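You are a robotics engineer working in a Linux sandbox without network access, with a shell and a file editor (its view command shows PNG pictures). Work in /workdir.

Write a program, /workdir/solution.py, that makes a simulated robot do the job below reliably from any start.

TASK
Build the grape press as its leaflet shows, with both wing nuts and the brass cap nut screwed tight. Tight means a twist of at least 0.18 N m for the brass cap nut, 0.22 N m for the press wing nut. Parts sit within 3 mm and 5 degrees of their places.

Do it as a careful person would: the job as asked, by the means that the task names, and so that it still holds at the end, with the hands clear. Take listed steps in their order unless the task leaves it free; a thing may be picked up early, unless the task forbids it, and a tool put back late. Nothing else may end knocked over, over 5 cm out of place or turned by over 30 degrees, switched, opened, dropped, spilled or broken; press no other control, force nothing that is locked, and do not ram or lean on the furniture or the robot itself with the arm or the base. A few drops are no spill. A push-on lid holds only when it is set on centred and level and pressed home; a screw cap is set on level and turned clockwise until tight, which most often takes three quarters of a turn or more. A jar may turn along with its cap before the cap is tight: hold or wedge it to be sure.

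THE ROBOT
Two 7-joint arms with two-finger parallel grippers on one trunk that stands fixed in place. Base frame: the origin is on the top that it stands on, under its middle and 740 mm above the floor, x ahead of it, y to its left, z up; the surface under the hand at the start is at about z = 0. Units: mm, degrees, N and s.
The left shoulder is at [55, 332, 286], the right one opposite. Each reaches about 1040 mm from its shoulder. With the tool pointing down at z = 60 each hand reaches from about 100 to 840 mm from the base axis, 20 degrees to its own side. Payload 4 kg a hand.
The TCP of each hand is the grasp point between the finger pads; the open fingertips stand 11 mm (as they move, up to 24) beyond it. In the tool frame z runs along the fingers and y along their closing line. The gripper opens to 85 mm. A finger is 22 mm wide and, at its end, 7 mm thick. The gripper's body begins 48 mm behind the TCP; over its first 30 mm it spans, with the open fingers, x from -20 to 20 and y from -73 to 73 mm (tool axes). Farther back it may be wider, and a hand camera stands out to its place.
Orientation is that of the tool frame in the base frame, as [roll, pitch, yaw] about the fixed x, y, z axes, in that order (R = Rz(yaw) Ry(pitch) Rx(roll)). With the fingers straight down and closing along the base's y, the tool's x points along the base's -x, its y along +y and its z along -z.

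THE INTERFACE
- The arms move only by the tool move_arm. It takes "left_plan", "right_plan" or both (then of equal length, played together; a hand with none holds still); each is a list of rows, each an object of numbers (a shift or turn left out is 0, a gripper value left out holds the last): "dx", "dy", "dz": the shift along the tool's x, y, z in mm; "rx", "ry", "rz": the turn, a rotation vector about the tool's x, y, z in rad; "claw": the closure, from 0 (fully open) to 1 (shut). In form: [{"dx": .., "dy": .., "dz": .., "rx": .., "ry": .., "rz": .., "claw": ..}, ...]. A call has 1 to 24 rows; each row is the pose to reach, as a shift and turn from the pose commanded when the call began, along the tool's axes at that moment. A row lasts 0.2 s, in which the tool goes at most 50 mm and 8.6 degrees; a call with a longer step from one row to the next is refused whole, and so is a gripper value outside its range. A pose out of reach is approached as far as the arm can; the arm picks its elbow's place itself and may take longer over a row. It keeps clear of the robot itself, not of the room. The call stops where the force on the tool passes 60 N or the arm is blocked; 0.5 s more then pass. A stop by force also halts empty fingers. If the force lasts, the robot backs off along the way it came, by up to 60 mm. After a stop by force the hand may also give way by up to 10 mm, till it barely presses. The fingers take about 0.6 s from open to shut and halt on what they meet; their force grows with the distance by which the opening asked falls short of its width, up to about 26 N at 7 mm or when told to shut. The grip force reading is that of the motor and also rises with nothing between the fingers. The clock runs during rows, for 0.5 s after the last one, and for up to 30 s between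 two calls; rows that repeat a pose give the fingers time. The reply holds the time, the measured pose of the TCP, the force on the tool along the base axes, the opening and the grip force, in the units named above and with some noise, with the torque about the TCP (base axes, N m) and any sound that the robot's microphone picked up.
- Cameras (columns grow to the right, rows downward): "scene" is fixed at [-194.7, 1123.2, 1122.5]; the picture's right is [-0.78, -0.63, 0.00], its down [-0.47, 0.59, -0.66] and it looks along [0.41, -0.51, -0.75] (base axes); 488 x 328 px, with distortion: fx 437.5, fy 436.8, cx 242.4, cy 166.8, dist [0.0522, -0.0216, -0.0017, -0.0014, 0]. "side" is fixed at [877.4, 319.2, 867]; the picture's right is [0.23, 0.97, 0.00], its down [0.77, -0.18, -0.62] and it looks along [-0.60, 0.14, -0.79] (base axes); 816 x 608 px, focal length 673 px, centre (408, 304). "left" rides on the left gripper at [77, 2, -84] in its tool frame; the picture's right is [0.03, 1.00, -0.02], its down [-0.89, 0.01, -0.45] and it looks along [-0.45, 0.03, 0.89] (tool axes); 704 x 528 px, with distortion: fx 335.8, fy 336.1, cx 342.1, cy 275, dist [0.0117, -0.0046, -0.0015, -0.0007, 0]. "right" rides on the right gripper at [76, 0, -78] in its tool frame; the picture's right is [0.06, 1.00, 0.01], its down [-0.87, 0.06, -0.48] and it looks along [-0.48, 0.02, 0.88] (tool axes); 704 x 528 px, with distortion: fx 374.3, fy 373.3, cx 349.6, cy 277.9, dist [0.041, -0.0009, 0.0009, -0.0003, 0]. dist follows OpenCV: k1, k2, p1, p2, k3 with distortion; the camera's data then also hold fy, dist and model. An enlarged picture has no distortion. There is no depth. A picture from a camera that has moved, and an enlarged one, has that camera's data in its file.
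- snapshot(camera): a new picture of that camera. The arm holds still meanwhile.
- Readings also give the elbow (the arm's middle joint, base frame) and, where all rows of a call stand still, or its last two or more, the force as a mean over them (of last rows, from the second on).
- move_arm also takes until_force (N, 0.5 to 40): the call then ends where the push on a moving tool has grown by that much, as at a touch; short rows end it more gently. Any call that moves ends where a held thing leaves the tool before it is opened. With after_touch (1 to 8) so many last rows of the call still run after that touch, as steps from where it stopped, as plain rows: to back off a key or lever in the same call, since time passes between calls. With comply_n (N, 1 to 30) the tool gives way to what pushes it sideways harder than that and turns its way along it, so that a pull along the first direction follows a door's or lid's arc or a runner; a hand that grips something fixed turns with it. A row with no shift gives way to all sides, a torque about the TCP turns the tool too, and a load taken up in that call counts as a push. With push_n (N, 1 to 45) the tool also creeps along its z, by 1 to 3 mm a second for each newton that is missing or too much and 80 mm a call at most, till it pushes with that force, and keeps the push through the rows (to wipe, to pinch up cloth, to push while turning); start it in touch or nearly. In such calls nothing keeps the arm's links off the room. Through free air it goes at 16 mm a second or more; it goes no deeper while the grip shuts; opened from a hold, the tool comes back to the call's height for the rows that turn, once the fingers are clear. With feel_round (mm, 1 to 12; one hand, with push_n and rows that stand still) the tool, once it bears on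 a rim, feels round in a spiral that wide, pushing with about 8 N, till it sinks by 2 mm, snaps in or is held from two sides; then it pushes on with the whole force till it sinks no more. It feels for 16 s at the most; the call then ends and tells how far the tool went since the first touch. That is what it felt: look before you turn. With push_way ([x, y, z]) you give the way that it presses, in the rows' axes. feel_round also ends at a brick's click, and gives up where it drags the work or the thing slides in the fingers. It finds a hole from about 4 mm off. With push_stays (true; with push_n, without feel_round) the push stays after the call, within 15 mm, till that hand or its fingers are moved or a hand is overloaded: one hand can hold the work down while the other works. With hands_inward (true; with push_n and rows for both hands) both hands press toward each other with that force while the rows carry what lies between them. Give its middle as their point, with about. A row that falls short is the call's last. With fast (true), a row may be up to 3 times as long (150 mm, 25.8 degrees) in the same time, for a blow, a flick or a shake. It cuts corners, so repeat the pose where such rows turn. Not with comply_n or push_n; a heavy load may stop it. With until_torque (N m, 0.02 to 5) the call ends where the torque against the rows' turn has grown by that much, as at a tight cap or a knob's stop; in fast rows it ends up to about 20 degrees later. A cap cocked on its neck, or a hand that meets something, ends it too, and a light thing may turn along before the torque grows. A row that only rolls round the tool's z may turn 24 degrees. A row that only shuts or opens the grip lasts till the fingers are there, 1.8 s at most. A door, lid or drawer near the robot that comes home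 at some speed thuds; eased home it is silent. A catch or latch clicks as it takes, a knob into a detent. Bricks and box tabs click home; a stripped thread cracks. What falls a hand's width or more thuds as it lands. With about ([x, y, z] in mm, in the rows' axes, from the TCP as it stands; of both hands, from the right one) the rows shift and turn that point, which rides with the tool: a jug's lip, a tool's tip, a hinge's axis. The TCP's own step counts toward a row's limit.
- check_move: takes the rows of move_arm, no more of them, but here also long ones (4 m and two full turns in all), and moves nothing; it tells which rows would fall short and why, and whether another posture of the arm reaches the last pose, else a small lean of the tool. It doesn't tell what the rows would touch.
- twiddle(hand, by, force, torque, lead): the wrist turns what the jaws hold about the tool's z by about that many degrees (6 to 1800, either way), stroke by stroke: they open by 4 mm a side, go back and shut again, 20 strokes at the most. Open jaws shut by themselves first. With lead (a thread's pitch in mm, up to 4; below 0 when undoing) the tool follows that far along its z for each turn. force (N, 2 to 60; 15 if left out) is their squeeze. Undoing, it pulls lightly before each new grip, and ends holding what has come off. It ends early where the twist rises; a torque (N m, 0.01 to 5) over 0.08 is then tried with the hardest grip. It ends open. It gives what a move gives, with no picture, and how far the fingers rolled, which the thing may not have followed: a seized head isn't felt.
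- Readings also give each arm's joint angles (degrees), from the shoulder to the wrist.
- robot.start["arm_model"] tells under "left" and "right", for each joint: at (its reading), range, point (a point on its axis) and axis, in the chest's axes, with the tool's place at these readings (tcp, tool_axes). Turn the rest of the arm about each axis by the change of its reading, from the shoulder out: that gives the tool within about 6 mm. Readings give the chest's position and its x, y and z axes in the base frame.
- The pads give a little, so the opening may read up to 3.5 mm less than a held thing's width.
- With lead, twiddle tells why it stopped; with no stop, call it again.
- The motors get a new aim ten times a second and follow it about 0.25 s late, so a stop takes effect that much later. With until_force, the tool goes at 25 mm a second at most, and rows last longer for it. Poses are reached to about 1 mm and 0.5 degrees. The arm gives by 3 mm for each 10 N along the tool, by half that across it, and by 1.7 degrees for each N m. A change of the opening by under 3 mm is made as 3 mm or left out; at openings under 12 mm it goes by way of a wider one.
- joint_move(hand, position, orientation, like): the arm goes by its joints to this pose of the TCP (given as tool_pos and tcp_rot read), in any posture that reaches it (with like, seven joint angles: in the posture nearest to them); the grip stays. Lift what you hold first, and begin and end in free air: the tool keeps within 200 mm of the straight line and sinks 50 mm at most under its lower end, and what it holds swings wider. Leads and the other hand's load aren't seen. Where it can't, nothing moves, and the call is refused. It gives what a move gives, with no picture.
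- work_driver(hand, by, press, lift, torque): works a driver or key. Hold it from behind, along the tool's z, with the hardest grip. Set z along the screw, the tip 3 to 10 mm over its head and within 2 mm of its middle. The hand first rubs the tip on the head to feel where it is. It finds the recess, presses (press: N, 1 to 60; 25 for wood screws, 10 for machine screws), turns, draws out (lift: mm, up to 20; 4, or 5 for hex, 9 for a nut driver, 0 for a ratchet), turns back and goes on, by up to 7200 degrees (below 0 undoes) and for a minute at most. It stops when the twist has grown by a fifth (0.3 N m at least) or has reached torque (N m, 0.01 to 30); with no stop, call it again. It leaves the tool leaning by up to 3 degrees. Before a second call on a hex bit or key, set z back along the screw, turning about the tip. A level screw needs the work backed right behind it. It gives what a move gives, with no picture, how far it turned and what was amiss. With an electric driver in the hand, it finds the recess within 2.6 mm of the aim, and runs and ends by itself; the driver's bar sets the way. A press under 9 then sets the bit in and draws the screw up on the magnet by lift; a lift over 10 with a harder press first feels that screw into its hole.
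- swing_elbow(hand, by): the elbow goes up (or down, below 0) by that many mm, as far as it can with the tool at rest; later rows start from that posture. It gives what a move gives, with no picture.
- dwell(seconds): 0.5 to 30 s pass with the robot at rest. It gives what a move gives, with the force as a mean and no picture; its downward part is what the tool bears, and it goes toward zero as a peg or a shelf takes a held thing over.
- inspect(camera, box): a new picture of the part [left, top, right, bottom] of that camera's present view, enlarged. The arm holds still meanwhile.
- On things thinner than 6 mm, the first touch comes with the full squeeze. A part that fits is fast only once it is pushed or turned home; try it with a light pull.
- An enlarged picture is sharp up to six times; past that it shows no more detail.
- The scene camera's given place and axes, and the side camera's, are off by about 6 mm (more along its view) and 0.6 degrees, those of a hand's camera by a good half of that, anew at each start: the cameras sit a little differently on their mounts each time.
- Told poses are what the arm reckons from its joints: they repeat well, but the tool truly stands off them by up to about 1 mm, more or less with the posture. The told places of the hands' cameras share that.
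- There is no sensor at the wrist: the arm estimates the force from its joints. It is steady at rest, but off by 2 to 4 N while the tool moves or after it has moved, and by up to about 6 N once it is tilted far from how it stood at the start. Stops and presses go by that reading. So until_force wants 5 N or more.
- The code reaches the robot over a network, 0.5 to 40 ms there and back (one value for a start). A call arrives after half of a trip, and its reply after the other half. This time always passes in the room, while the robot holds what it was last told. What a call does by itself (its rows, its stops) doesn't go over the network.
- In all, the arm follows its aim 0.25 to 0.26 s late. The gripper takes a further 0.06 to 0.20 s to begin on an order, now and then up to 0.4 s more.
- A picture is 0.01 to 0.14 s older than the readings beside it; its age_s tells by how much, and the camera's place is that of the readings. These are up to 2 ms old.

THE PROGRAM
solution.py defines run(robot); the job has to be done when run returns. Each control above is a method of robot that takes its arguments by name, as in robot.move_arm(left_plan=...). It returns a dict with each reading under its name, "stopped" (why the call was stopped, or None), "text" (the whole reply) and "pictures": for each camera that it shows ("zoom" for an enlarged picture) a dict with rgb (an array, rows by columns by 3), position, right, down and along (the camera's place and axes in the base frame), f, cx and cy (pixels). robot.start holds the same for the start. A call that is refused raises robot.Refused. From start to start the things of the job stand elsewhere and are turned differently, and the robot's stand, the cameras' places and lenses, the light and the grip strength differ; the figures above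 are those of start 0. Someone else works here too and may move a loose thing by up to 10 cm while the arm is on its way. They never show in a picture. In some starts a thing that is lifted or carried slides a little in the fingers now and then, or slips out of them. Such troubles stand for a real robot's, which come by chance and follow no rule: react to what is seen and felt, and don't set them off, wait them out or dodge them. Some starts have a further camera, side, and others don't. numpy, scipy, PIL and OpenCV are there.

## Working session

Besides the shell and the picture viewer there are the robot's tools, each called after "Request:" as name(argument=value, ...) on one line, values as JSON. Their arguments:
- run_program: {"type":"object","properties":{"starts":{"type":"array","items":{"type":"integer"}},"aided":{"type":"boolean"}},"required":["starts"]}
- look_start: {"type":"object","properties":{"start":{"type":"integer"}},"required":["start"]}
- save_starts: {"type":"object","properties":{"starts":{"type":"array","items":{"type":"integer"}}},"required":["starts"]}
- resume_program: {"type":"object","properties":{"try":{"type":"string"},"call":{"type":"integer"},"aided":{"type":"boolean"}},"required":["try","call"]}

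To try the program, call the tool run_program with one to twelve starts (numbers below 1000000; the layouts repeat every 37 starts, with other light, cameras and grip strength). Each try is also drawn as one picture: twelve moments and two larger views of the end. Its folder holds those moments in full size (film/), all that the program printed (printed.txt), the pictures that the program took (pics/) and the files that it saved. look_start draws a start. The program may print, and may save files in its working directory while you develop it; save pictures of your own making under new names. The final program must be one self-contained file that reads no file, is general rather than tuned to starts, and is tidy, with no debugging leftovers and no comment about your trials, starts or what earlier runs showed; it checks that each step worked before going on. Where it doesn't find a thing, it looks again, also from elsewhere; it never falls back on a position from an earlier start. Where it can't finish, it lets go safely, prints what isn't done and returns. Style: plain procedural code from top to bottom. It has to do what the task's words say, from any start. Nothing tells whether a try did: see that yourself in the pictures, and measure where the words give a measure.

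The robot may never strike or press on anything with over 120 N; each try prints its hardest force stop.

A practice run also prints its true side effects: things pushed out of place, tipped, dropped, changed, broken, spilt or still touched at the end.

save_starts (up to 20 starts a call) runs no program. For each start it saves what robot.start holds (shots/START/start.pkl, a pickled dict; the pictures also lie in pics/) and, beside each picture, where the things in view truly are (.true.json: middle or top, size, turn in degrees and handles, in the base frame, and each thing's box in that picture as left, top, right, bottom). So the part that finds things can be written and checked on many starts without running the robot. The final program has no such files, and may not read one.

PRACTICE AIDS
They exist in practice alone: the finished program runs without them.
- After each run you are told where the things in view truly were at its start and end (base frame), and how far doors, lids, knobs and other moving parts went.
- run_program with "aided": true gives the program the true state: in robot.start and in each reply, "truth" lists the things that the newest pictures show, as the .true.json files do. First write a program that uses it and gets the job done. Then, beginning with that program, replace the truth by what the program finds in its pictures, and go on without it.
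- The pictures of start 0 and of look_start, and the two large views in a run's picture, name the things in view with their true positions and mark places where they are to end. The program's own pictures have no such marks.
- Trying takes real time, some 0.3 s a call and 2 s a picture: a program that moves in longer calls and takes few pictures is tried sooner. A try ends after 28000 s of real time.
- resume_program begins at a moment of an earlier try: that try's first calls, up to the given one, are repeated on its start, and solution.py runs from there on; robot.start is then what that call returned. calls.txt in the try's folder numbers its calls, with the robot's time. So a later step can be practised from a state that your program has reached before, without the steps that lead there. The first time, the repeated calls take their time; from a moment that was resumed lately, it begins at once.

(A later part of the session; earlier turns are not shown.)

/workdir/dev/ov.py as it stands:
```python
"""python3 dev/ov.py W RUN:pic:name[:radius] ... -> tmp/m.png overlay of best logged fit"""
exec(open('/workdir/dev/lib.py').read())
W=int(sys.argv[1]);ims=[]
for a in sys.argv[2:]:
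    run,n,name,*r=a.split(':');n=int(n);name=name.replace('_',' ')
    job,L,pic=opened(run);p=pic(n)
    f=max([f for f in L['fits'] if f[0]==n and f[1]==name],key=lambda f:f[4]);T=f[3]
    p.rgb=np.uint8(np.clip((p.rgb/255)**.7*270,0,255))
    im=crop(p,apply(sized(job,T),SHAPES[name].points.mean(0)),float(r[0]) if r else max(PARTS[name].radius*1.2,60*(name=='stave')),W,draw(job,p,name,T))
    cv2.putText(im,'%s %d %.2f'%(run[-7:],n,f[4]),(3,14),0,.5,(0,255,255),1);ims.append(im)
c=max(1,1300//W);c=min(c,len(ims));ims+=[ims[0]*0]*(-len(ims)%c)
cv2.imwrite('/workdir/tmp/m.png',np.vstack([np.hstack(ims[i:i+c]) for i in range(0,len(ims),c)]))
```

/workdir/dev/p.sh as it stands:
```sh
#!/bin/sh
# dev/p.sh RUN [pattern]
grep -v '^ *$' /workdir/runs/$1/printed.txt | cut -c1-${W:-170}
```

```bash
cd /workdir && grep -h -A9 "left the tool" runs/011_start3/printed.txt runs/025_start3/printed.txt runs/016_start18/printed.txt runs/024_start3/printed.txt runs/025_start18/printed.txt | grep -v '^ *$' | cut -c1-170; grep -B6 "left the tool" runs/016_start18/printed.txt | grep TAKE | cut -c1-100; grep "TAKE stave (57" runs/025_start3/printed.txt | cut -c1-100
```

```text
   !send left 4 {} stopped in row 4 (left hand): the held thing left the tool; the commanded pose is now the measured one [] (483.2 201.1 141.9 y-53.3 l0.0) [0.4, 0.4, 1.
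   took True w -9.3 27.2 [0.4, 0.4, 1.3]
Not done: dropped
[t356 w357 p58] END
--
   !send c248 t396.2 left 4 row 4: the held thing left the tool (577.0 269.7 141.0 y-54.9 l0.6) 
   took t396.2 False w -9.4 26.7 [0.0, -0.4, -2.3]
[t396 w358 p74] TAKE stave (577.1 270.8 9.3 y-55.1 l0.4) left cost 3.5 w 9 tool (577.4 270.2 100.9 y-55.1 l0.4) -> (332.6 -83.7 117.9 y30.4 l0.1)
   sight p74 True 0.62 [ 0.1 -0.8  0.4] [ 0.  -0.2 -0. ]
   held p75 0.75 [ 2.2 -0.1 -0.8] [-0.1 -1.3  0.1] w 13.8
   took t410.2 True w -0.3 37.2 [2.4, -0.6, -1.0]
   held p76 0.52 [-2.  -0.4 -1. ] [ 0.3  0.9 -0.2] w -0.3
   base p77 0.49 sh 0.66 [ 1.1 -0.1  0.1] [ 0.   0.  -0.1]
   short 0.5 [-0.1 -0.3]
   sight p78 True 0.68 [ 0.8 -0.4  3. ] [-0.2 -0.1 -0. ]
--
   !send c457 t694.1 right 4 row 4: the held thing left the tool (240.8 191.7 102.4 y31.0 l0.1) 
   took t694.1 False w -25.3 36.5 [1.3, 0.2, 0.0]
[t694 w624 p122] TAKE crossbar (240.5 192.1 -0.4 y30.9 l0.1) right cost 0.0 w 34 tool (240.6 192.3 62.0 y30.9 l0.1) -> (305.1 -36.3 169.5 y84.3 l0.1)
   sight p122 True 0.57 [ 3.  -0.1  0.1] [-0.   0.  -0.3]
   held p123 0.40 [-0.4  0.6 -0.2] [0.1 0.5 0.1] w 14.2
   took t707.8 True w -0.3 36.8 [1.4, -1.8, -5.2]
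   held p124 0.39 [-0.   0.4  0.1] [ 0.3  0.1 -0. ] w -0.3
   base p125 0.56 sh 0.11 [0.1 0.2 0. ] [-0. -0.  0.]
   short 0.4 [-0.3  0.1]
   sight p126 True 0.46 [-0.3  0.2  0.4] [0.  0.3 0.1]
--
   !send c717 t1140.0 right 1 row 1: the held thing left the tool (294.3 -130.7 231.5 y103.9 l0.8) 
   sight p172 True 0.46 [ 0.6  2.5 -0.1] [-0.2  0.1  0. ]
Not done: the wing nut is out of reach
[t1155 w1269 p173] END
--
   !send right 24 [] stopped in row 15 (right hand): the held thing left the tool [] (389.7 -233.8 360.2 y-79.9 l0.3) [-0.7, -0.8, 0.2] [-13.3, 5.7, -32.8, 91.7, 3.3, 83.
[t520 w461 p79] TAKE hoop (464.8 -314.1 -3.2 y54.3 l0.0) right cost 0.3 w 5 tool (416.7 -279.5 39.2 y-125.7 l0.0) -> (237.6 -12.3 154.6 y172.4 l0.0)
   sight p79 False 0.01 [-1.9  0.1  0.2] [-0.  -0.  -1.3]
[t538 w472 p81]   found again hoop (466.3 -245.7 -2.9 y-88.3 l0.0)
   took False w 79.9 0.1 [0.0, -0.9, -0.6]
[t538 w472 p81] TAKE hoop (466.3 -245.7 -2.9 y-88.3 l0.0) right cost 0.0 w 5 tool (525.5 -243.9 39.6 y-88.3 l0.0) -> (237.6 -12.3 154.6 y-7.6 l0.0)
   sight p81 True 0.74 [ 0.1 -0.5 -0.3] [-0.1 -0.  -1.8]
   took True w -0.2 26.2 [0.1, -0.5, -2.5]
   held p82 0.71 [-0.9 -0.3 -0.9] [ 0.9 -0.3  0.8] w -0.2
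   base p83 0.49 sh 0.41 [-0.3 -0.2 -0.1] [0. 0. 0.]
--
   !send c131 t200.8 right 8 row 4: the held thing left the tool (529.7 -292.2 204.0 y-7.9 l0.1) 
[t203 w165 p31] END
Traceback (most recent call last):
  File "solution.py", line 1331, in run
    try: _run(_R(robot))
--
   !send c715 t1215.8 left 4 row 4: the held thing left the tool (145.6 -286.5 65.1 y28.7 l19.8) 
   took t1215.8 False w -25.5 22.3 [-3.1, 1.3, 0.2]
[t1216 w1391 p166] TAKE cap nut (143.8 -288.2 -2.5 y8.8 l0.0) left cost 5.1 w 25 tool (145.1 -287.4 25.4 y28.8 l20.0) -> (406.0 54.4 25.5 y20.0 l20.0)
   sight p166 True 0.88 [-1.1  1.8  0. ] [ 0.   0.  -8.5]
   took t1225.2 False w 59.8 0.1 [-2.9, -0.1, 1.7]
[t1225 w1401 p167] TAKE cap nut (142.4 -286.6 -2.5 y0.3 l0.0) left cost 5.5 w 25 tool (143.9 -286.0 25.4 y20.3 l20.0) -> (406.0 54.4 25.5 y20.0 l20.0)
   sight p167 True 0.86 [-0.4  0.2 -0.1] [ 0.   0.  -8.2]
   took t1234.0 False w 59.8 0.0 [-1.7, 1.1, 0.3]
[t1234 w1409 p168] TAKE cap nut (142.0 -286.4 -2.6 y-7.9 l0.0) left cost 5.3 w 25 tool (143.3 -285.6 25.4 y32.1 l20.0) -> (405.7 54.9 25.5 y40.0 l20.0)
   sight p168 True 0.89 [ 0.2 -0.2  0.1] [0.  0.  0.4]
[t500 w448 p78] TAKE hoop (466.1 -314.5 -2.2 y56.5 l0.0) right cost 0.2 w 5 tool (416.7 -281.8 40.3 
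[t380 w347 p72] TAKE stave (578.7 270.9 8.7 y-54.4 l0.3) left cost 3.2 w 9 tool (578.7 271.3 100.3 y
[t396 w358 p74] TAKE stave (577.1 270.8 9.3 y-55.1 l0.4) left cost 3.5 w 9 tool (577.4 270.2 100.9 y
[t585 w527 p110] TAKE stave (574.2 343.8 8.7 y-54.7 l0.4) left cost 1.6 w 9 tool (574.2 344.5 100.2 
```

```bash
cd /workdir && W=150 dev/p.sh 026_start11 | sed -n '/^#4 /,/^#6 /p' | grep -v -e '!send' | head -50; W=150 dev/p.sh 026_start11 | sed -n '/^#10 /,/^#11 /p' | grep -v '!send';  W=150 dev/p.sh 026_start6 | sed -n '/^#6 /,/^#7 /p' | grep -v '!send'
```

```text
#4 call 157 stave
[t271 w388 p53] TAKE stave (619.7 654.9 8.6 y1.7 l0.3) left cost 2.6 w 9 tool (619.4 654.4 100.2 y1.7 l0.3) -> (353.1 348.0 117.4 y-114.3 l0.0)
   sight p53 True 0.66 sh 0.92 [-0.1 -0.3  0.4] [ 0.   0.5 -0.1]
   held p54 0.57 sh 0.81 [ 2.   0.1 -2.1] [-0.2 -1.4  0. ] w 14.3
   took t285.1 True w 0.2 28.5 [0.1, -0.8, 0.2]
   held p55 0.60 sh 0.81 [ 1.2 -0.2  0.8] [-0.  -0.8  0.4] w -0.2
   base p56 0.45 sh 0.73 [-1.1  1.  -0.4] [ 0. -0.  0.]
   short 18.8 [-0.5 -0.3]
   held p57 0.57 sh 0.84 [ 1.5 -0.2  0.6] [-0.2 -0.6  0.1] w -0.2
   base p58 0.45 sh 0.75 [ 0.2 -0.   0.5] [ 0. -0.  0.]
   short 18.9 [ 0.3 -0.6]
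   held p59 0.51 sh 0.85 [1.2 0.1 0.4] [ 0.1 -0.6  0.2] w -0.2
   base p60 0.45 sh 0.75 [ 0.2 -0.3 -0.1] [ 0. -0. -0.]
   short 19.2 [ 0.2 -0.7]
   held p61 0.55 sh 0.84 [-2.7 -0.1 -0.6] [-0.1  1.2 -0.1] w -0.2
   base p62 0.46 sh 0.75 [-0.3 -0.  -0. ] [ 0. -0. -0.]
   short 0.7 [-0.5  0.2]
   sight p63 True 0.63 sh 0.74 [-1.6 -0.4  0.3] [-0.2  0.6 -0.4]
#5 call 194 stave
[t314 w435 p64] TAKE stave (683.8 536.2 8.5 y-0.8 l1.2) left cost 3.1 w 9 tool (685.0 537.7 100.1 y-0.8 l1.2) -> (365.3 284.4 117.3 y-42.3 l0.1)
   sight p64 True 0.60 sh 0.94 [-0.2  1.3 -0.1] [1.1 0.3 0.1]
   held p65 0.53 sh 0.88 [ 2.6 -0.5 -1.2] [-0.1 -2.   0.2] w 13.0
   took t331.8 True w -0.2 28.9 [-0.3, 0.5, -0.3]
   held p66 0.58 sh 0.78 [ 2.   1.9 -0.1] [ 0.6 -0.9 -0.8] w -0.2
   base p67 0.51 sh 0.79 [ 0.3 -0.3 -0. ] [-0.  -0.  -0.1]
   short 19.0 [ 1.  -0.5]
   held p68 0.61 sh 0.76 [-4.  -1.2 -1.1] [-0.6  1.8  0.6] w -0.2
   base p69 0.51 sh 0.80 [-0.2 -0.5  0.2] [-0. -0. -0.]
   short -0.5 [-0.5 -0.8]
   sight p70 True 0.59 sh 0.75 [-1.  -0.6  0.4] [-0.7  0.6  0.1]
#6 call 221 stave
#10 call 314 stave
[t475 w595 p93] TAKE stave (621.3 614.9 8.5 y1.6 l0.3) left cost 1.6 w 9 tool (621.0 614.7 100.1 y1.6 l0.3) -> (455.8 335.6 117.4 y-78.4 l0.1)
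   sight p93 True 0.58 sh 0.93 [-1.1  0.5  0.1] [0.1 0.7 0.3]
   held p94 0.63 sh 0.90 [ 0.1 -0.3 -2. ] [ 0.1 -0.7 -0.2] w 14.3
   took t490.7 True w 0.2 29.3 [0.3, 0.1, -1.2]
   held p95 0.43 sh 0.78 [ 0.2 -0.4 -1.6] [-0.   1.5  0.2] w -0.2
   base p96 0.47 sh 0.55 [ 0.3 -0.4  0.5] [-0. -0. -0.]
   short 3.8 [ 0.1 -0.6]
   held p97 0.43 sh 0.85 [ 0.9 -0.  -1.8] [-0.1  0.5 -0.2] w -0.2
   base p98 0.47 sh 0.53 [-0.2  0.1 -0.1] [-0. -0.  0.]
   short 4.0 [-0.3 -0.4]
   held p99 0.46 sh 0.86 [ 1.8 -0.7 -1.7] [-0.5 -2.4  0.3] w -0.2
   base p100 0.46 sh 0.54 [-0.   0.2  0.1] [-0. -0.  0.]
   short 1.7 [0.5 0.1]
   sight p101 True 0.59 sh 0.76 [-1.5  0.1  0.4] [ 0.2  0.6 -0.1]
#11 call 346 hoop
#6 call 204 stave
[t359 w455 p60] TAKE stave (169.2 182.7 6.0 y-57.7 l0.1) right cost 2.7 w 10 tool (169.2 182.7 99.9 y-57.7 l0.1) -> (314.6 19.4 118.3 y39.7 l0.0)
   sight p60 True 0.58 sh 0.93 [-0.7 -0.8 -0.1] [-0.3  0.1 -0.9]
   held p61 0.79 sh 0.90 [ 0.9  0.9 -0.5] [ 0.2 -0.6 -0.3] w 14.4
   took t376.3 True w -0.0 28.6 [1.9, -1.1, -1.5]
   held p62 0.48 sh 0.82 [ 2.6 -1.1 -1.9] [-0.5 -0.3  1.1] w -0.0
   base p63 0.58 sh 0.73 [0.1 0.1 0.3] [-0.  -0.   0.1]
   short 21.4 [0.3 0.7]
   held p64 0.56 sh 0.93 [-2.1  0.4 -1.4] [-0.   0.8 -1. ] w -0.0
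   base p65 0.59 sh 0.75 [0.  0.3 0. ] [-0. -0.  0.]
   short 19.6 [-0.7  0.6]
   held p66 0.53 sh 0.95 [-2.   0.5 -0.2] [ 0.2  1.2 -0.5] w -0.0
   base p67 0.59 sh 0.75 [0.1 0.1 0.1] [-0. -0.  0.]
   short 18.8 [0.4 0.2]
   held p68 0.59 sh 0.93 [-2.3 -0.4  0.4] [-0.2  1.8  0.3] w -0.0
   base p69 0.59 sh 0.75 [-0.1  0.1  0.1] [-0. -0. -0.]
   short 1.2 [1.  0.1]
   sight p70 True 0.65 sh 0.76 [-1.2 -0.3  0.1] [ 0.   0.5 -0. ]
#7 call 241 stave
```

```bash
cd /workdir && python3 dev/ov.py 430 026_start11:54:stave 026_start11:55:stave 026_start11:61:stave 026_start11:95:stave 026_start6:62:stave 026_start6:68:stave
```

```text
(no output)
```

View /workdir/tmp/m.png

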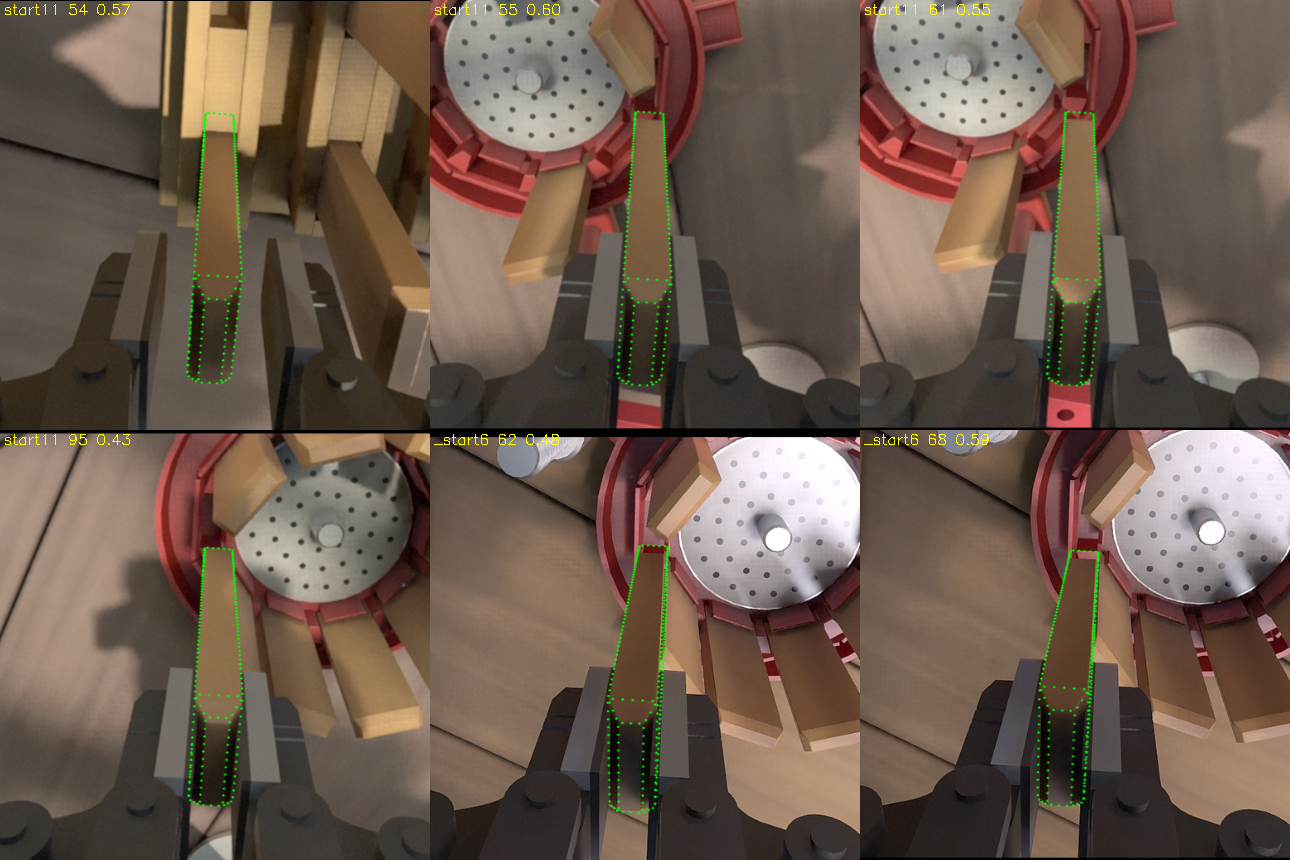

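```bash
cd /workdir && python3 dev/ov.py 430 026_start7:51:stave 026_start7:87:stave 026_start7:82:stave  026_start10:102:washer:30 026_start10:104:washer:30 026_start10:106:washer:30; W=150 dev/p.sh 026_start10 | sed -n '/^#13 /,/^#14 /p' | grep -v '!send'; W=200 dev/p.sh 026_start7 | grep -e staves -e TAKE | cut -c1-330 | head -14
```

```text
#13 call 370 washer
[t606 w712 p99] TAKE washer (254.1 -286.1 -6.7 y0.0 l0.0) left cost 1.1 w 23 tool (254.1 -286.1 18.7 y-20.0 l0.0) -> (332.5 -36.7 182.1 y-81.3 l0.0)
   straighten left (170.8 662.3 399.6 y71.9 l0.2) [-11   9  73  86  -8  92  11] [-72   5  -1  84   0  91   0] None 4.1s
   sight p99 True 0.82 sh 1.00 [-1.3  1.9  0.1] [0. 0. 0.]
   held p100 0.78 sh 1.00 [-0.2 -0.4 -0.4] [ 0.   0.8 -0. ] w 13.6
   took t633.5 True w -0.0 40.2 [-1.6, 0.8, 0.6]
   straighten left (331.5 -36.9 358.6 y-81.7 l0.5) [ 17  32 -67  72  30  94   3] [54 19  0 73  0 87 28] None 3.7s
   held p101 0.72 sh 0.97 [-1.   0.3 -0.5] [ 0.  0. -0.] w -0.0
   base p102 0.47 sh 0.14 [-0. -0. -0.] [-0. -0. -0.]
   short 16.8 [ 0.9 -0.5]
   held p103 0.73 sh 0.95 [-0.2  0.   0.2] [-0.   1.6 -0. ] w -0.0
   base p104 0.47 sh 0.14 [-0. -0. -0.] [-0. -0. -0.]
   short 17.3 [-0.3 -0.7]
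   held p105 0.75 sh 0.95 [-0.   0.   0.2] [0.  0.8 0. ] w -0.0
   base p106 0.46 sh 0.15 [-0. -0. -0.] [-0. -0. -0.]
   short -0.2 [0.1 0.4]
   sight p107 True 0.78 sh 0.81 [-0.1 -1.2  0.1] [ 0.2  0.  -0. ]
#14 call 406 washer
[t149 w253 p26] staves (168.4 137.5 3.2 y-80.3 l0.5) (46.5 117.9 3.1 y-80.1 l0.5) (208.2 142.5 2.8 y-81.3 l0.1) (77.3 187.7 3.4 y-79.7 l0.4) (117.4 192.6 3.2 y-80.2 l0.2) (86.5 123.1 3.4 y-80.3 l0.4) 
[t149 w254 p26] TAKE strainer (131.9 -208.8 -6.6 y-0.1 l0.0) left cost 0.5 w 14 tool (131.9 -208.8 23.2 y59.9 l0.0) -> (319.6 -66.7 51.8 y54.9 l0.0)
[t188 w288 p31] TAKE stave (168.4 137.5 3.2 y-80.3 l0.5) right cost 0.8 w 27 tool (169.0 137.1 97.3 y9.7 l0.5) -> (343.8 -117.4 115.8 y115.0 l0.0)
[t234 w328 p36] TAKE stave (46.5 117.9 3.1 y-80.1 l0.5) right cost 0.5 w 27 tool (47.4 117.7 97.3 y9.9 l0.5) -> (294.3 -16.0 115.4 y-65.1 l0.0)
[t264 w357 p41] TAKE stave (208.2 142.5 2.8 y-81.3 l0.1) right cost 0.0 w 10 tool (208.3 142.3 97.4 y98.7 l0.1) -> (277.5 -105.7 115.9 y132.8 l0.0)
[t296 w386 p46] TAKE stave (117.4 192.6 3.2 y-80.2 l0.2) right cost 6.4 w 10 tool (117.7 190.8 98.9 y99.8 l9.8) -> (305.0 -122.6 116.7 y-11.4 l10.0)
[t325 w414 p51] TAKE stave (86.5 123.1 3.4 y-80.3 l0.4) right cost 2.4 w 10 tool (87.1 122.9 98.0 y99.7 l0.4) -> (263.1 -74.0 116.2 y96.9 l0.1)
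[t358 w450 p62] TAKE stave (37.0 181.5 3.5 y-80.5 l0.4) right cost 4.5 w 10 tool (37.9 179.0 99.2 y99.5 l10.3) -> (263.3 -76.1 117.3 y96.9 l10.0)
[t384 w476 p67] TAKE stave (127.6 131.0 3.1 y-76.8 l0.6) right cost 1.4 w 10 tool (128.6 130.7 97.8 y103.2 l0.6) -> (269.0 -39.4 116.1 y60.6 l0.1)
[t412 w505 p72] TAKE stave (158.8 200.2 2.9 y-79.8 l0.3) right cost 2.8 w 10 tool (158.8 200.6 97.6 y100.2 l0.3) -> (368.1 -94.7 115.6 y60.8 l0.1)
[t442 w535 p77] TAKE stave (199.0 206.6 3.2 y-81.4 l0.3) right cost 1.1 w 10 tool (199.3 207.0 97.8 y98.6 l0.3) -> (374.8 -60.2 116.1 y96.9 l0.1)
[t472 w565 p82] TAKE stave (77.3 187.7 3.4 y-79.7 l0.4) right cost 7.5 w 10 tool (78.8 183.5 99.7 y-79.9 l20.1) -> (333.7 -12.4 117.6 y-11.2 l20.1)
[t504 w596 p87] TAKE stave (353.5 -188.5 -7.6 y83.6 l0.0) right cost 8.8 w 10 tool (353.0 -192.7 88.7 y-96.4 l20.0) -> (363.7 -31.4 117.8 y-47.1 l20.0)
[t549 w632 p98] TAKE stave (730.1 -343.4 -7.7 y39.6 l0.1) right cost 1.4 w 10 tool (730.1 -343.5 86.9 y39.6 l0.1) -> (360.8 -28.2 116.1 y-47.1 l0.1)Traceback (most recent call last):
  File "/workdir/dev/ov.py", line 7, in <module>
    f=max([f for f in L['fits'] if f[0]==n and f[1]==name],key=lambda f:f[4]);T=f[3]
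ValueError: max() iterable argument is empty
```

```bash
cd /workdir && python3 dev/ov.py 430 026_start7:51:stave 026_start7:82:stave  026_start10:101:washer:30 026_start10:102:base 026_start10:107:washer:30 026_start11:135:base
```

```text
(no output)
```

View /workdir/tmp/m.png

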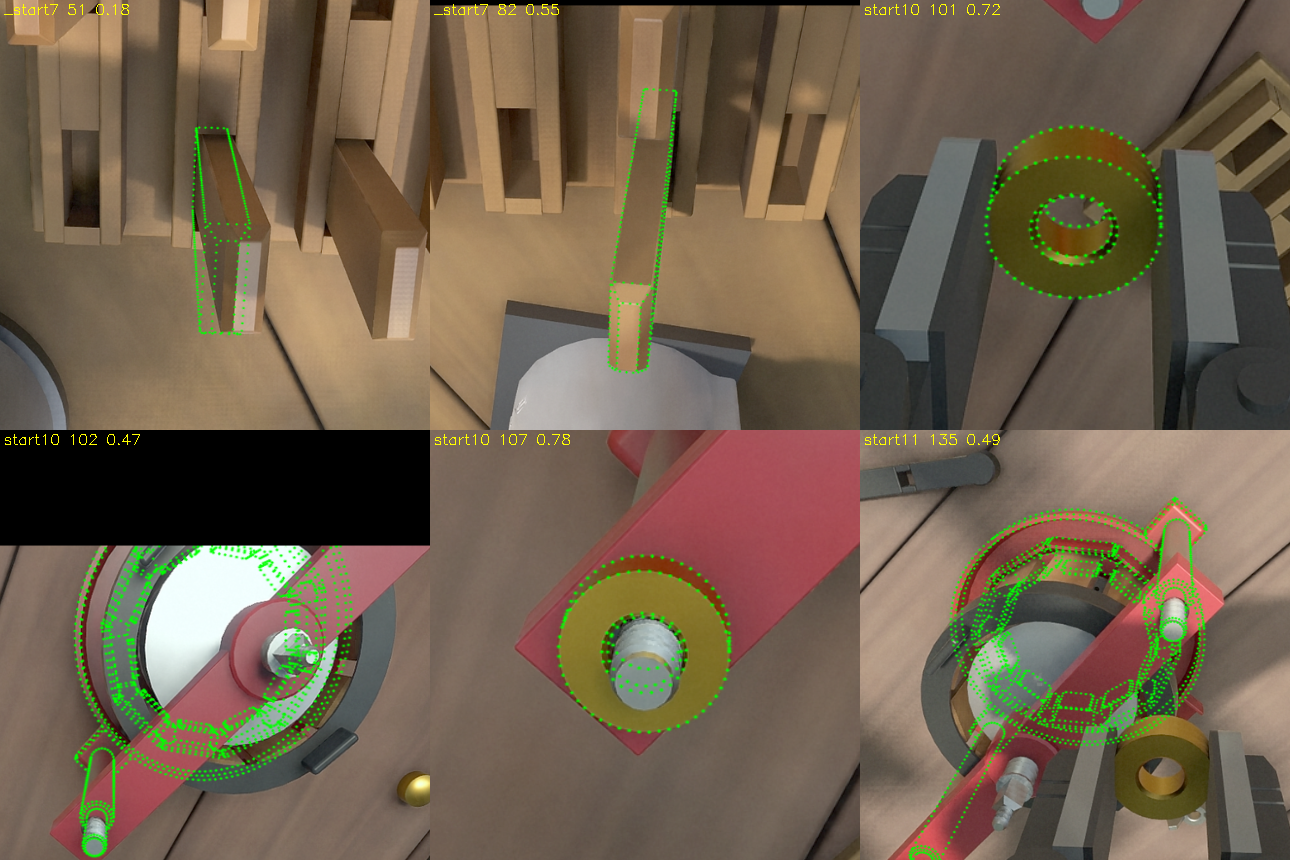

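```bash
cd /workdir
cat > dev/stats.py <<'E'
import sys,glob,re,numpy as np,collections
D=collections.defaultdict(list)
for f in glob.glob(f'/workdir/runs/{sys.argv[1]}_*/printed.txt'):
    for l in open(f):
        m=re.search(r'TAKE ([a-z ]+) \(',l)
        if m: name=m[1];ph='a';continue
        if l.startswith('   took'): ph='c'
        m=re.match(r'   (held|base|sight|guide) p\d+ (?:True |False )?([\d.]+) sh ([\d.]+) \[(.*?)\] \[(.*?)\]',l)
        if m:
            D[name,ph+m[1]].append([float(m[2]),float(m[3]),*map(float,m[4].split()),*map(float,m[5].split())])
            if ph=='a': ph='b'
np.set_printoptions(precision=1,suppress=True,linewidth=200)
for k in sorted(D):
    A=np.array(D[k]);print('%-9s %-7s n%3d score %s med %.2f share %.2f'%(*k,len(A),' '.join('%.2f'%x for x in np.sort(A[:,0])[:3]),np.median(A[:,0]),A[:,1].min()),'mean',A[:,2:5].mean(0),'sd',A[:,2:].std(0))
E
python3 dev/stats.py 026
```

```text
crossbar  asight  n 11 score 0.53 0.54 0.55 med 0.55 share 0.89 mean [0.  0.1 0.5] sd [0.6 0.7 0.5 0.  0.1 0.1]
crossbar  bheld   n 11 score 0.38 0.41 0.41 med 0.44 share 0.71 mean [-0.2  0.1  0. ] sd [0.3 0.3 0.4 0.1 0.5 0.1]
crossbar  cbase   n 11 score 0.53 0.54 0.54 med 0.55 share 0.07 mean [0. 0. 0.] sd [0. 0. 0. 0. 0. 0.]
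crossbar  cheld   n 11 score 0.37 0.38 0.39 med 0.41 share 0.67 mean [-0.   0.1 -0.3] sd [0.2 0.4 0.3 0.1 0.3 0. ]
crossbar  csight  n 11 score 0.41 0.46 0.48 med 0.50 share 0.86 mean [-0.1  0.  -0. ] sd [0.5 0.4 0.3 0.1 0.1 0.2]
hoop      asight  n 19 score 0.55 0.56 0.57 med 0.71 share 0.92 mean [-0.2 -0.   0.2] sd [ 0.7  0.5  0.6  0.   0.1 17.6]
hoop      bheld   n 18 score 0.52 0.61 0.62 med 0.67 share 0.53 mean [ 0.   0.1 -0.1] sd [0.3 0.3 0.4 0.1 0.1 0.1]
hoop      cbase   n 28 score 0.40 0.40 0.42 med 0.51 share 0.34 mean [0.  0.1 0. ] sd [0.3 0.4 0.1 0.  0.  0.1]
hoop      cheld   n 28 score 0.53 0.55 0.56 med 0.61 share 0.44 mean [-0.2 -0.  -0.9] sd [1.1 0.4 1.7 0.7 3.1 0.2]
hoop      csight  n 18 score 0.58 0.59 0.62 med 0.67 share 0.87 mean [-0.6  1.3  0.9] sd [2.5 1.8 1.4 1.  1.6 1.3]
stave     asight  n123 score 0.06 0.07 0.07 med 0.61 share 0.63 mean [-0.1 -0.5 -0. ] sd [1.  1.4 0.3 0.6 0.5 1. ]
stave     bheld   n119 score 0.41 0.43 0.45 med 0.63 share 0.48 mean [ 0.6  0.1 -0.6] sd [1.2 0.5 0.7 0.3 0.7 0.3]
stave     cbase   n130 score 0.42 0.42 0.45 med 0.54 share 0.42 mean [ 0. -0.  0.] sd [0.4 0.5 0.2 0.  0.  0.1]
stave     cheld   n130 score 0.43 0.43 0.45 med 0.60 share 0.76 mean [-0.3 -0.  -0.9] sd [1.2 0.7 1.  0.5 0.6 0.4]
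stave     csight  n119 score 0.48 0.50 0.52 med 0.66 share 0.63 mean [-0.2 -0.1  0.2] sd [0.9 0.5 0.3 0.5 0.5 0.3]
strainer  asight  n 17 score 0.02 0.04 0.59 med 0.67 share 1.00 mean [ 0.4  0.4 -0.7] sd [1.6 1.6 0.9 0.  0.  0. ]
strainer  bheld   n 15 score 0.02 0.05 0.53 med 0.66 share 0.83 mean [ 0.1  0.1 -0.1] sd [0.2 0.3 0.4 0.1 0.2 0. ]
strainer  cbase   n 12 score 0.44 0.49 0.51 med 0.55 share 0.50 mean [ 0.1  0.  -0.2] sd [0.3 0.3 0.5 0.  0.  0.1]
strainer  cheld   n 12 score 0.47 0.55 0.56 med 0.61 share 0.84 mean [-0.2 -0.  -0.6] sd [0.5 0.3 2.1 0.2 0.4 0. ]
strainer  csight  n 12 score 0.58 0.61 0.65 med 0.69 share 0.70 mean [-0.  -0.1 -0.2] sd [0.6 0.7 0.4 0.2 0.2 0. ]
washer    asight  n 23 score 0.63 0.71 0.72 med 0.81 share 1.00 mean [-0.2  0.3  0.2] sd [0.8 1.3 0.4 0.  0.  0. ]
washer    bheld   n 23 score 0.62 0.69 0.76 med 0.81 share 1.00 mean [ 0.1 -0.1 -0.1] sd [0.3 0.3 0.5 0.5 0.3 0. ]
washer    cbase   n 24 score 0.38 0.39 0.44 med 0.48 share 0.03 mean [-0.2  0.  -0. ] sd [0.6 0.5 0.1 0.  0.  0.1]
washer    cheld   n 24 score 0.50 0.57 0.63 med 0.69 share 0.80 mean [-0.1  0.1 -0.4] sd [0.4 0.5 0.5 0.3 0.4 0. ]
washer    csight  n 23 score 0.02 0.71 0.73 med 0.80 share 0.64 mean [-0.1  0.1  0.1] sd [0.6 0.6 0.1 0.7 0.5 0. ]
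```

```bash
cd /workdir && cat mk.sh && wc -l src/* && cat src/a_geom.py src/b_shapes.py src/c_parts.py
```

```text
#!/bin/sh
cd /workdir; cat src/*.py "$@" > solution.py; python3 -c "import solution" && wc -l solution.py
   69 src/a_geom.py
  107 src/b_shapes.py
  106 src/c_parts.py
  187 src/d_arms.py
  183 src/e_vision.py
  242 src/f_survey.py
  138 src/g_plan.py
  273 src/h_run.py
 1305 total
"""Builds the grape press: strainer, ten staves, hoop, crossbar, washers, wing nuts, handle, cap nut.

Things are found and measured by fitting edge models to the pictures of the hand cameras.
Poses are 4 x 4 matrices in the base frame; lengths are in mm and angles in degrees.
"""
import contextlib
import functools
import itertools
from types import SimpleNamespace as Record

import cv2
import numpy as np
from numpy.linalg import inv, norm
from scipy import fft
from scipy.optimize import least_squares
from scipy.spatial import ConvexHull
from scipy.spatial.transform import Rotation


# ---------------------------------------------------------------- poses

def shift(x=0.0, y=0.0, z=0.0):
    pose = np.eye(4)
    pose[:3, 3] = x, y, z
    return pose


def turn(x=0.0, y=0.0, z=0.0):
    """The turn by a rotation vector."""
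    pose = np.eye(4)
    pose[:3, :3] = cv2.Rodrigues(np.radians(np.array([x, y, z], float)))[0]
    return pose


def apply(pose, points):
    return np.asarray(points, float) @ pose[:3, :3].T + pose[:3, 3]


def turn_of(pose):
    return Rotation.from_matrix(pose[:3, :3]).as_rotvec(degrees=True)


def yaw_of(pose):
    return np.degrees(np.arctan2(pose[1, 0], pose[0, 0]))


def lean_of(pose):
    return np.degrees(np.arccos(np.clip(pose[2, 2], -1, 1)))


def is_near(a, b, distance, angle):
    return norm((a - b)[:3, 3]) < distance and norm(turn_of(inv(a) @ b)) < angle


def wrap(angle, period=360):
    return (angle + period / 2) % period - period / 2


def swing(a, b):
    """The smallest turn that takes direction a to direction b, as a rotation vector."""
    axis = np.cross(a, b)
    return axis / max(norm(axis), 1e-9) * np.degrees(np.arctan2(norm(axis), np.dot(a, b)))


def nudged(pose, step):
    """The pose, shifted and turned along its own axes."""
    return pose @ shift(*step[:3]) @ turn(*step[3:6])


# ---------------------------------------------------------------- shapes

def block(corners, pose=np.eye(4)):
    """A convex solid: its face planes and its edges."""
    corners = apply(pose, corners)
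    hull = ConvexHull(corners)
    edges = []
    for face, others in enumerate(hull.neighbors):
        for other in others[others > face]:
            if hull.equations[face, :3] @ hull.equations[other, :3] < 0.99:
                edges.append(corners[np.intersect1d(hull.simplices[face], hull.simplices[other])])
    return Record(planes=np.unique(hull.equations.round(5), axis=0), edges=edges, profile=None)


def loft(*levels, pose=np.eye(4)):
    """A convex solid through the rectangles (x0, x1, y0, y1, z)."""
    return block([(x, y, z) for x0, x1, y0, y1, z in levels for x in (x0, x1) for y in (y0, y1)], pose)


def box(x0, x1, y0, y1, z0, z1, pose=np.eye(4)):
    return loft((x0, x1, y0, y1, z0), (x0, x1, y0, y1, z1), pose=pose)


def lathe(*profile, x=0.0, y=0.0, smooth=()):
    """An upright solid of revolution through the points (radius, z); the smooth ones show no edge."""
    return Record(profile=np.array(profile, float), centre=np.array([x, y, 0.0]), smooth=smooth)


def shape(solids, spacing):
    """Solids with points along their edges, and the edges' directions there."""
    points, ways = [], []
    for solid in solids:
        if solid.profile is None:
            for a, b in solid.edges:
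                count = int(norm(b - a) / spacing + 0.5)
                points += [a + (b - a) * (i + 0.5) / count for i in range(count)]
                ways += [(b - a) / norm(b - a)] * count
            continue
        for index, (radius, z) in enumerate(solid.profile):
            if radius > 0 and index not in solid.smooth:
                for a in np.linspace(0, 2 * np.pi, max(int(2 * np.pi * radius / spacing), min(int(5 * radius), 24)), False):
                    points.append(solid.centre + (radius * np.cos(a), radius * np.sin(a), z))
                    ways.append((-np.sin(a), np.cos(a), 0))
    points = np.array(points)
    return Record(solids=solids, spacing=spacing, points=points, ways=np.array(ways),
                  footprint=ConvexHull(points[:, :2]).equations,
                  bounds=box(*np.array([points.min(0) - 1, points.max(0) + 1]).T.ravel()))


def outline(form, eye):
    """The edge points of a shape and the points on the contours of its round solids, seen from eye."""
    points, ways = [form.points], [form.ways]
    for solid in form.solids:
        if solid.profile is None:
            continue
        x, y, z = eye - solid.centre
        for (r0, z0), (r1, z1) in zip(solid.profile, solid.profile[1:]):
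            count = int(abs(z1 - z0) / form.spacing + 0.5)
            cosine = (r0 + (r1 - r0) * (z - z0) / (z1 - z0)) / (np.hypot(x, y) + 1e-9) if count else 1
            if abs(cosine) < 1:
                for a in np.arctan2(y, x) + np.arccos(cosine) * np.array([-1, 1]):
                    low, high = (solid.centre + (r * np.cos(a), r * np.sin(a), h) for r, h in ((r0, z0), (r1, z1)))
                    points.append(low + np.outer((np.arange(count) + 0.5) / count, high - low))
                    ways.append(np.tile((high - low) / norm(high - low), (count, 1)))
    return np.vstack(points), np.vstack(ways)


def hides(solid, points, eye):
    """Which of the points lie behind the solid, seen from eye."""
    ray = eye - points
    length = norm(ray, axis=1, keepdims=True)
    ray = ray / length
    with np.errstate(all="ignore"):
        if solid.profile is None:
            rate = ray @ solid.planes[:, :3].T + 1e-12
            meet = -(points @ solid.planes[:, :3].T + solid.planes[:, 3] + 0.05) / rate
            enter = np.where(rate < 0, meet, 0).max(1)
            return enter < np.where(rate > 0, meet, length).min(1)
        x, y, z = (points - solid.centre).T[:, :, None]
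        u, v, w = ray.T[:, :, None]
        (r0, z0), (dr, dz) = solid.profile[:-1].T, np.diff(solid.profile, axis=0).T
        dz = np.where(dz == 0, 1e-3, dz)
        radius, growth = r0 + dr * (z - z0) / dz, dr * w / dz
        a, b, c = u * u + v * v - growth ** 2, x * u + y * v - radius * growth, x * x + y * y - radius ** 2
        hidden = np.zeros(len(points), bool)
        for sign in (-1, 1):
            meet = (-b + sign * np.sqrt(b * b - a * c)) / a
            share = (z + meet * w - z0) / dz
            hidden |= ((meet > 0.3) & (meet < length) & (share >= 0) & (share <= 1)).any(1)
        return hidden


def hidden_by(bodies, points, eye):
    """Which of the points lie behind one of the bodies, each a shape with its pose and size."""
    hidden = np.zeros(len(points), bool)
    for form, placing in bodies:
        back = inv(placing)
        local, local_eye = apply(back, points), apply(back, eye)
        open_ = np.flatnonzero(~hidden & hides(form.bounds, local, local_eye))
        for solid in form.solids:
            if len(open_):
                behind = hides(solid, local[open_], local_eye)
                hidden[open_[behind]] = True
                open_ = open_[~behind]
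    return hidden



# ---------------------------------------------------------------- the parts, at their nominal size

POST = 102
SLOT_RADIUS = 58.1
FLOOR = 30
STUD_PITCH, SPINDLE_PITCH = 1.5, 1.0


def base_shape():
    solids = [lathe((0, 27), (87, 27), (87, 42), (84, 42), (84, FLOOR), (0, FLOOR))]
    for slot in range(10):
        at = turn(z=36 * slot)
        solids += [loft((63.5, 67.5, -20.6, 20.6, FLOOR), (63.5, 67.5, -20.6, 20.6, 47), (65.5, 67.5, -20.6, 20.6, 50), pose=at),
                   loft((49.8, 52.7, -11, 11, FLOOR), (49.8, 52.7, -11, 11, 47), (49.8, 50.7, -11, 11, 50), pose=at),
                   block([(x, side * y, z) for x, y in ((54.7, 2.56), (64.7, 5.7)) for side in (-1, 1) for z in (FLOOR, 50)],
                         at @ turn(z=18))]
    for side in (-1, 1):
        solids += [lathe((8, 42), (8, 158.8), (6.8, 160), (4.8, 160), (4.8, 193.3), (4, 195), (0, 195), x=side * POST),
                   box(side * 86, side * 115, -13.5, 13.5, 25, 42)]
    return shape(solids, 4)


def rack_shape():
    solids = [box(-60, 60, -105, 105, 0, 9.5)]
    for row in range(-2, 3):
        solids += [box(-55, 55, side * 6, side * 12.6, 9.5, 31.5, shift(y=42 * row)) for side in (-1, 1)]
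        solids += [box(x0, x1, -6, 6, 9.5, 31.5, shift(y=42 * row)) for x0, x1 in ((-55, -48.8), (-17.3, 17.3), (48.8, 55))]
    return shape(solids, 4)


def stave_solid(pose=np.eye(4)):
    return loft((-11.5, 11.5, -2.5, 2.5, 0), (-14, 14, -5, 5, 4.2), (-14, 14, -5, 5, 95.8), (-11.5, 11.5, -2.5, 2.5, 100), pose=pose)


def hoop_shape():
    return shape([lathe((69.5, 0), (68.2, 15), (53, 15), (53, 13), (65.2, 13), (68.5, 0)),
                  box(-12, 12, 58.3, 62.7, 15, 32.4), box(-12, 12, -62.7, -58.3, 15, 32.4)], 3)


def crossbar_shape():
    return shape([lathe((47, 0), (47, 4.5), (8, 14), (8, 41), (18, 41), (18, 65), (17, 66), (8, 66), (8, 78), (0, 78)),
                  box(-118, 118, -13, 13, 44, 60),
                  loft((-4.5, 4.5, -4.5, 4.5, 78), (-4.5, 4.5, -4.5, 4.5, 89.3), (-2.6, 2.6, -2.6, 2.6, 92)),
                  lathe((2.8, 92), (2.8, 100), (2, 101), (0, 101)),
                  lathe((5.85, 60.1), (0, 60.1), x=POST), lathe((5.85, 60.1), (0, 60.1), x=-POST)], 3)


def handle_shape():
    solids = []
    for side in (-1, 1):
        solids += [box(side * 5.3, side * 44, -8.7, 8.7, 0, 14), box(-5.3, 5.3, side * 5.3, side * 8.7, 0, 14),
                   lathe((11, 0), (11, 13), (10, 13.9), (0, 13.9), x=side * 50)]
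    return shape(solids, 2)


def ring(radius, height):
    return lathe((5.4, 0), (radius, 0), (radius, height), (6.2, height), (5.4, height - 0.8), (5.4, 0), smooth=(5,))


def wing_nut_shape():
    wing = (8.5, 1.8), (18, 4.6), (24, 14), (22, 22.6), (15.2, 22.6), (8.5, 10.5)
    return shape([ring(11, 11)] + [block([(side * x, y, z) for x, z in wing for y in (-1.9, 1.9)]) for side in (-1, 1)], 1.5)


RACK_SEATS = [shift(33 * side, 42 * row, 10) for row in range(-2, 3) for side in (-1, 1)]
SHAPES = {
    "base": base_shape(),
    "rack": rack_shape(),
    "full rack": shape(rack_shape().solids + [stave_solid(seat) for seat in RACK_SEATS], 4),
    "stave": shape([stave_solid()], 2),
    "strainer": shape([lathe((45, 0), (47.1, 2), (47.1, 3), (46.1, 4), (6.9, 4), (6.9, 22.9), (5.8, 24), (0, 24), smooth=(0,))], 3),
    "hoop": hoop_shape(),
    "crossbar": crossbar_shape(),
    "washer": shape([ring(12.5, 8)], 1.5),
    "wing nut": wing_nut_shape(),
    "handle": handle_shape(),
    "cap nut": shape([lathe((13, 0), (13, 13), (10.4, 15.7), (5.9, 18.1), (0, 19), smooth=(2, 3))], 1.5),
}


def grip(centre, width, room, yaws=(0, 180)):
    """A place to take a part: its width there, how far below it the fingertips may go, and the tool's yaws."""
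    return Record(centre=np.array(centre, float), width=width, room=room, yaws=yaws)


def kind(radius, period, cell, sure, grips=(), lead=0, lookalike=0):
    """period: the turn that leaves it unchanged; cell: the grid to seek it on; sure: the score of a true sighting;
    lead: how far it slides to its seat; lookalike: the turn that leaves it almost unchanged."""
    return Record(radius=radius, period=period, cell=cell, sure=sure, grips=grips, lead=lead, lookalike=lookalike)


ANY_YAW = range(0, 360, 20)
PARTS = {
    "base": kind(115, 180, 3, 0.25, lookalike=36),
    "full rack": kind(120, 180, 2.5, 0.25),
    "crossbar": kind(118, 180, 3, 0.3, [grip((0, 0, 56), 36, 14)], lead=35),
    "hoop": kind(70, 180, 2, 0.45, [grip((0, side * 60.5, 26), 5, 7) for side in (-1, 1)], lead=13, lookalike=12),
    "strainer": kind(47, 0, 2, 0.45, [grip((0, 0, 15), 14, 9, ANY_YAW)], lead=20),
    "handle": kind(61, 180, 2, 0.3, [grip((0, 0, 9), 17.4, 6.5)], lead=23),
    "wing nut": kind(24, 180, 1.2, 0.25, [grip((0, 0, 7), 22, 4.5), grip((0, 0, 15), 48, 12, (90, 270))], lead=11),
    "washer": kind(12.5, 0, 1.2, 0.4, [grip((0, 0, 6), 25, 4.2, ANY_YAW)], lead=19),
    "cap nut": kind(13, 0, 1.2, 0.4, [grip((0, 0, 8), 26, 5.5, ANY_YAW)], lead=9),
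    "stave": kind(14, 180, 1.2, 0.22, [grip((0, 0, 86), 10, 14), grip((0, 0, 86), 28, 14, (90, 270))], lead=21),
}
```

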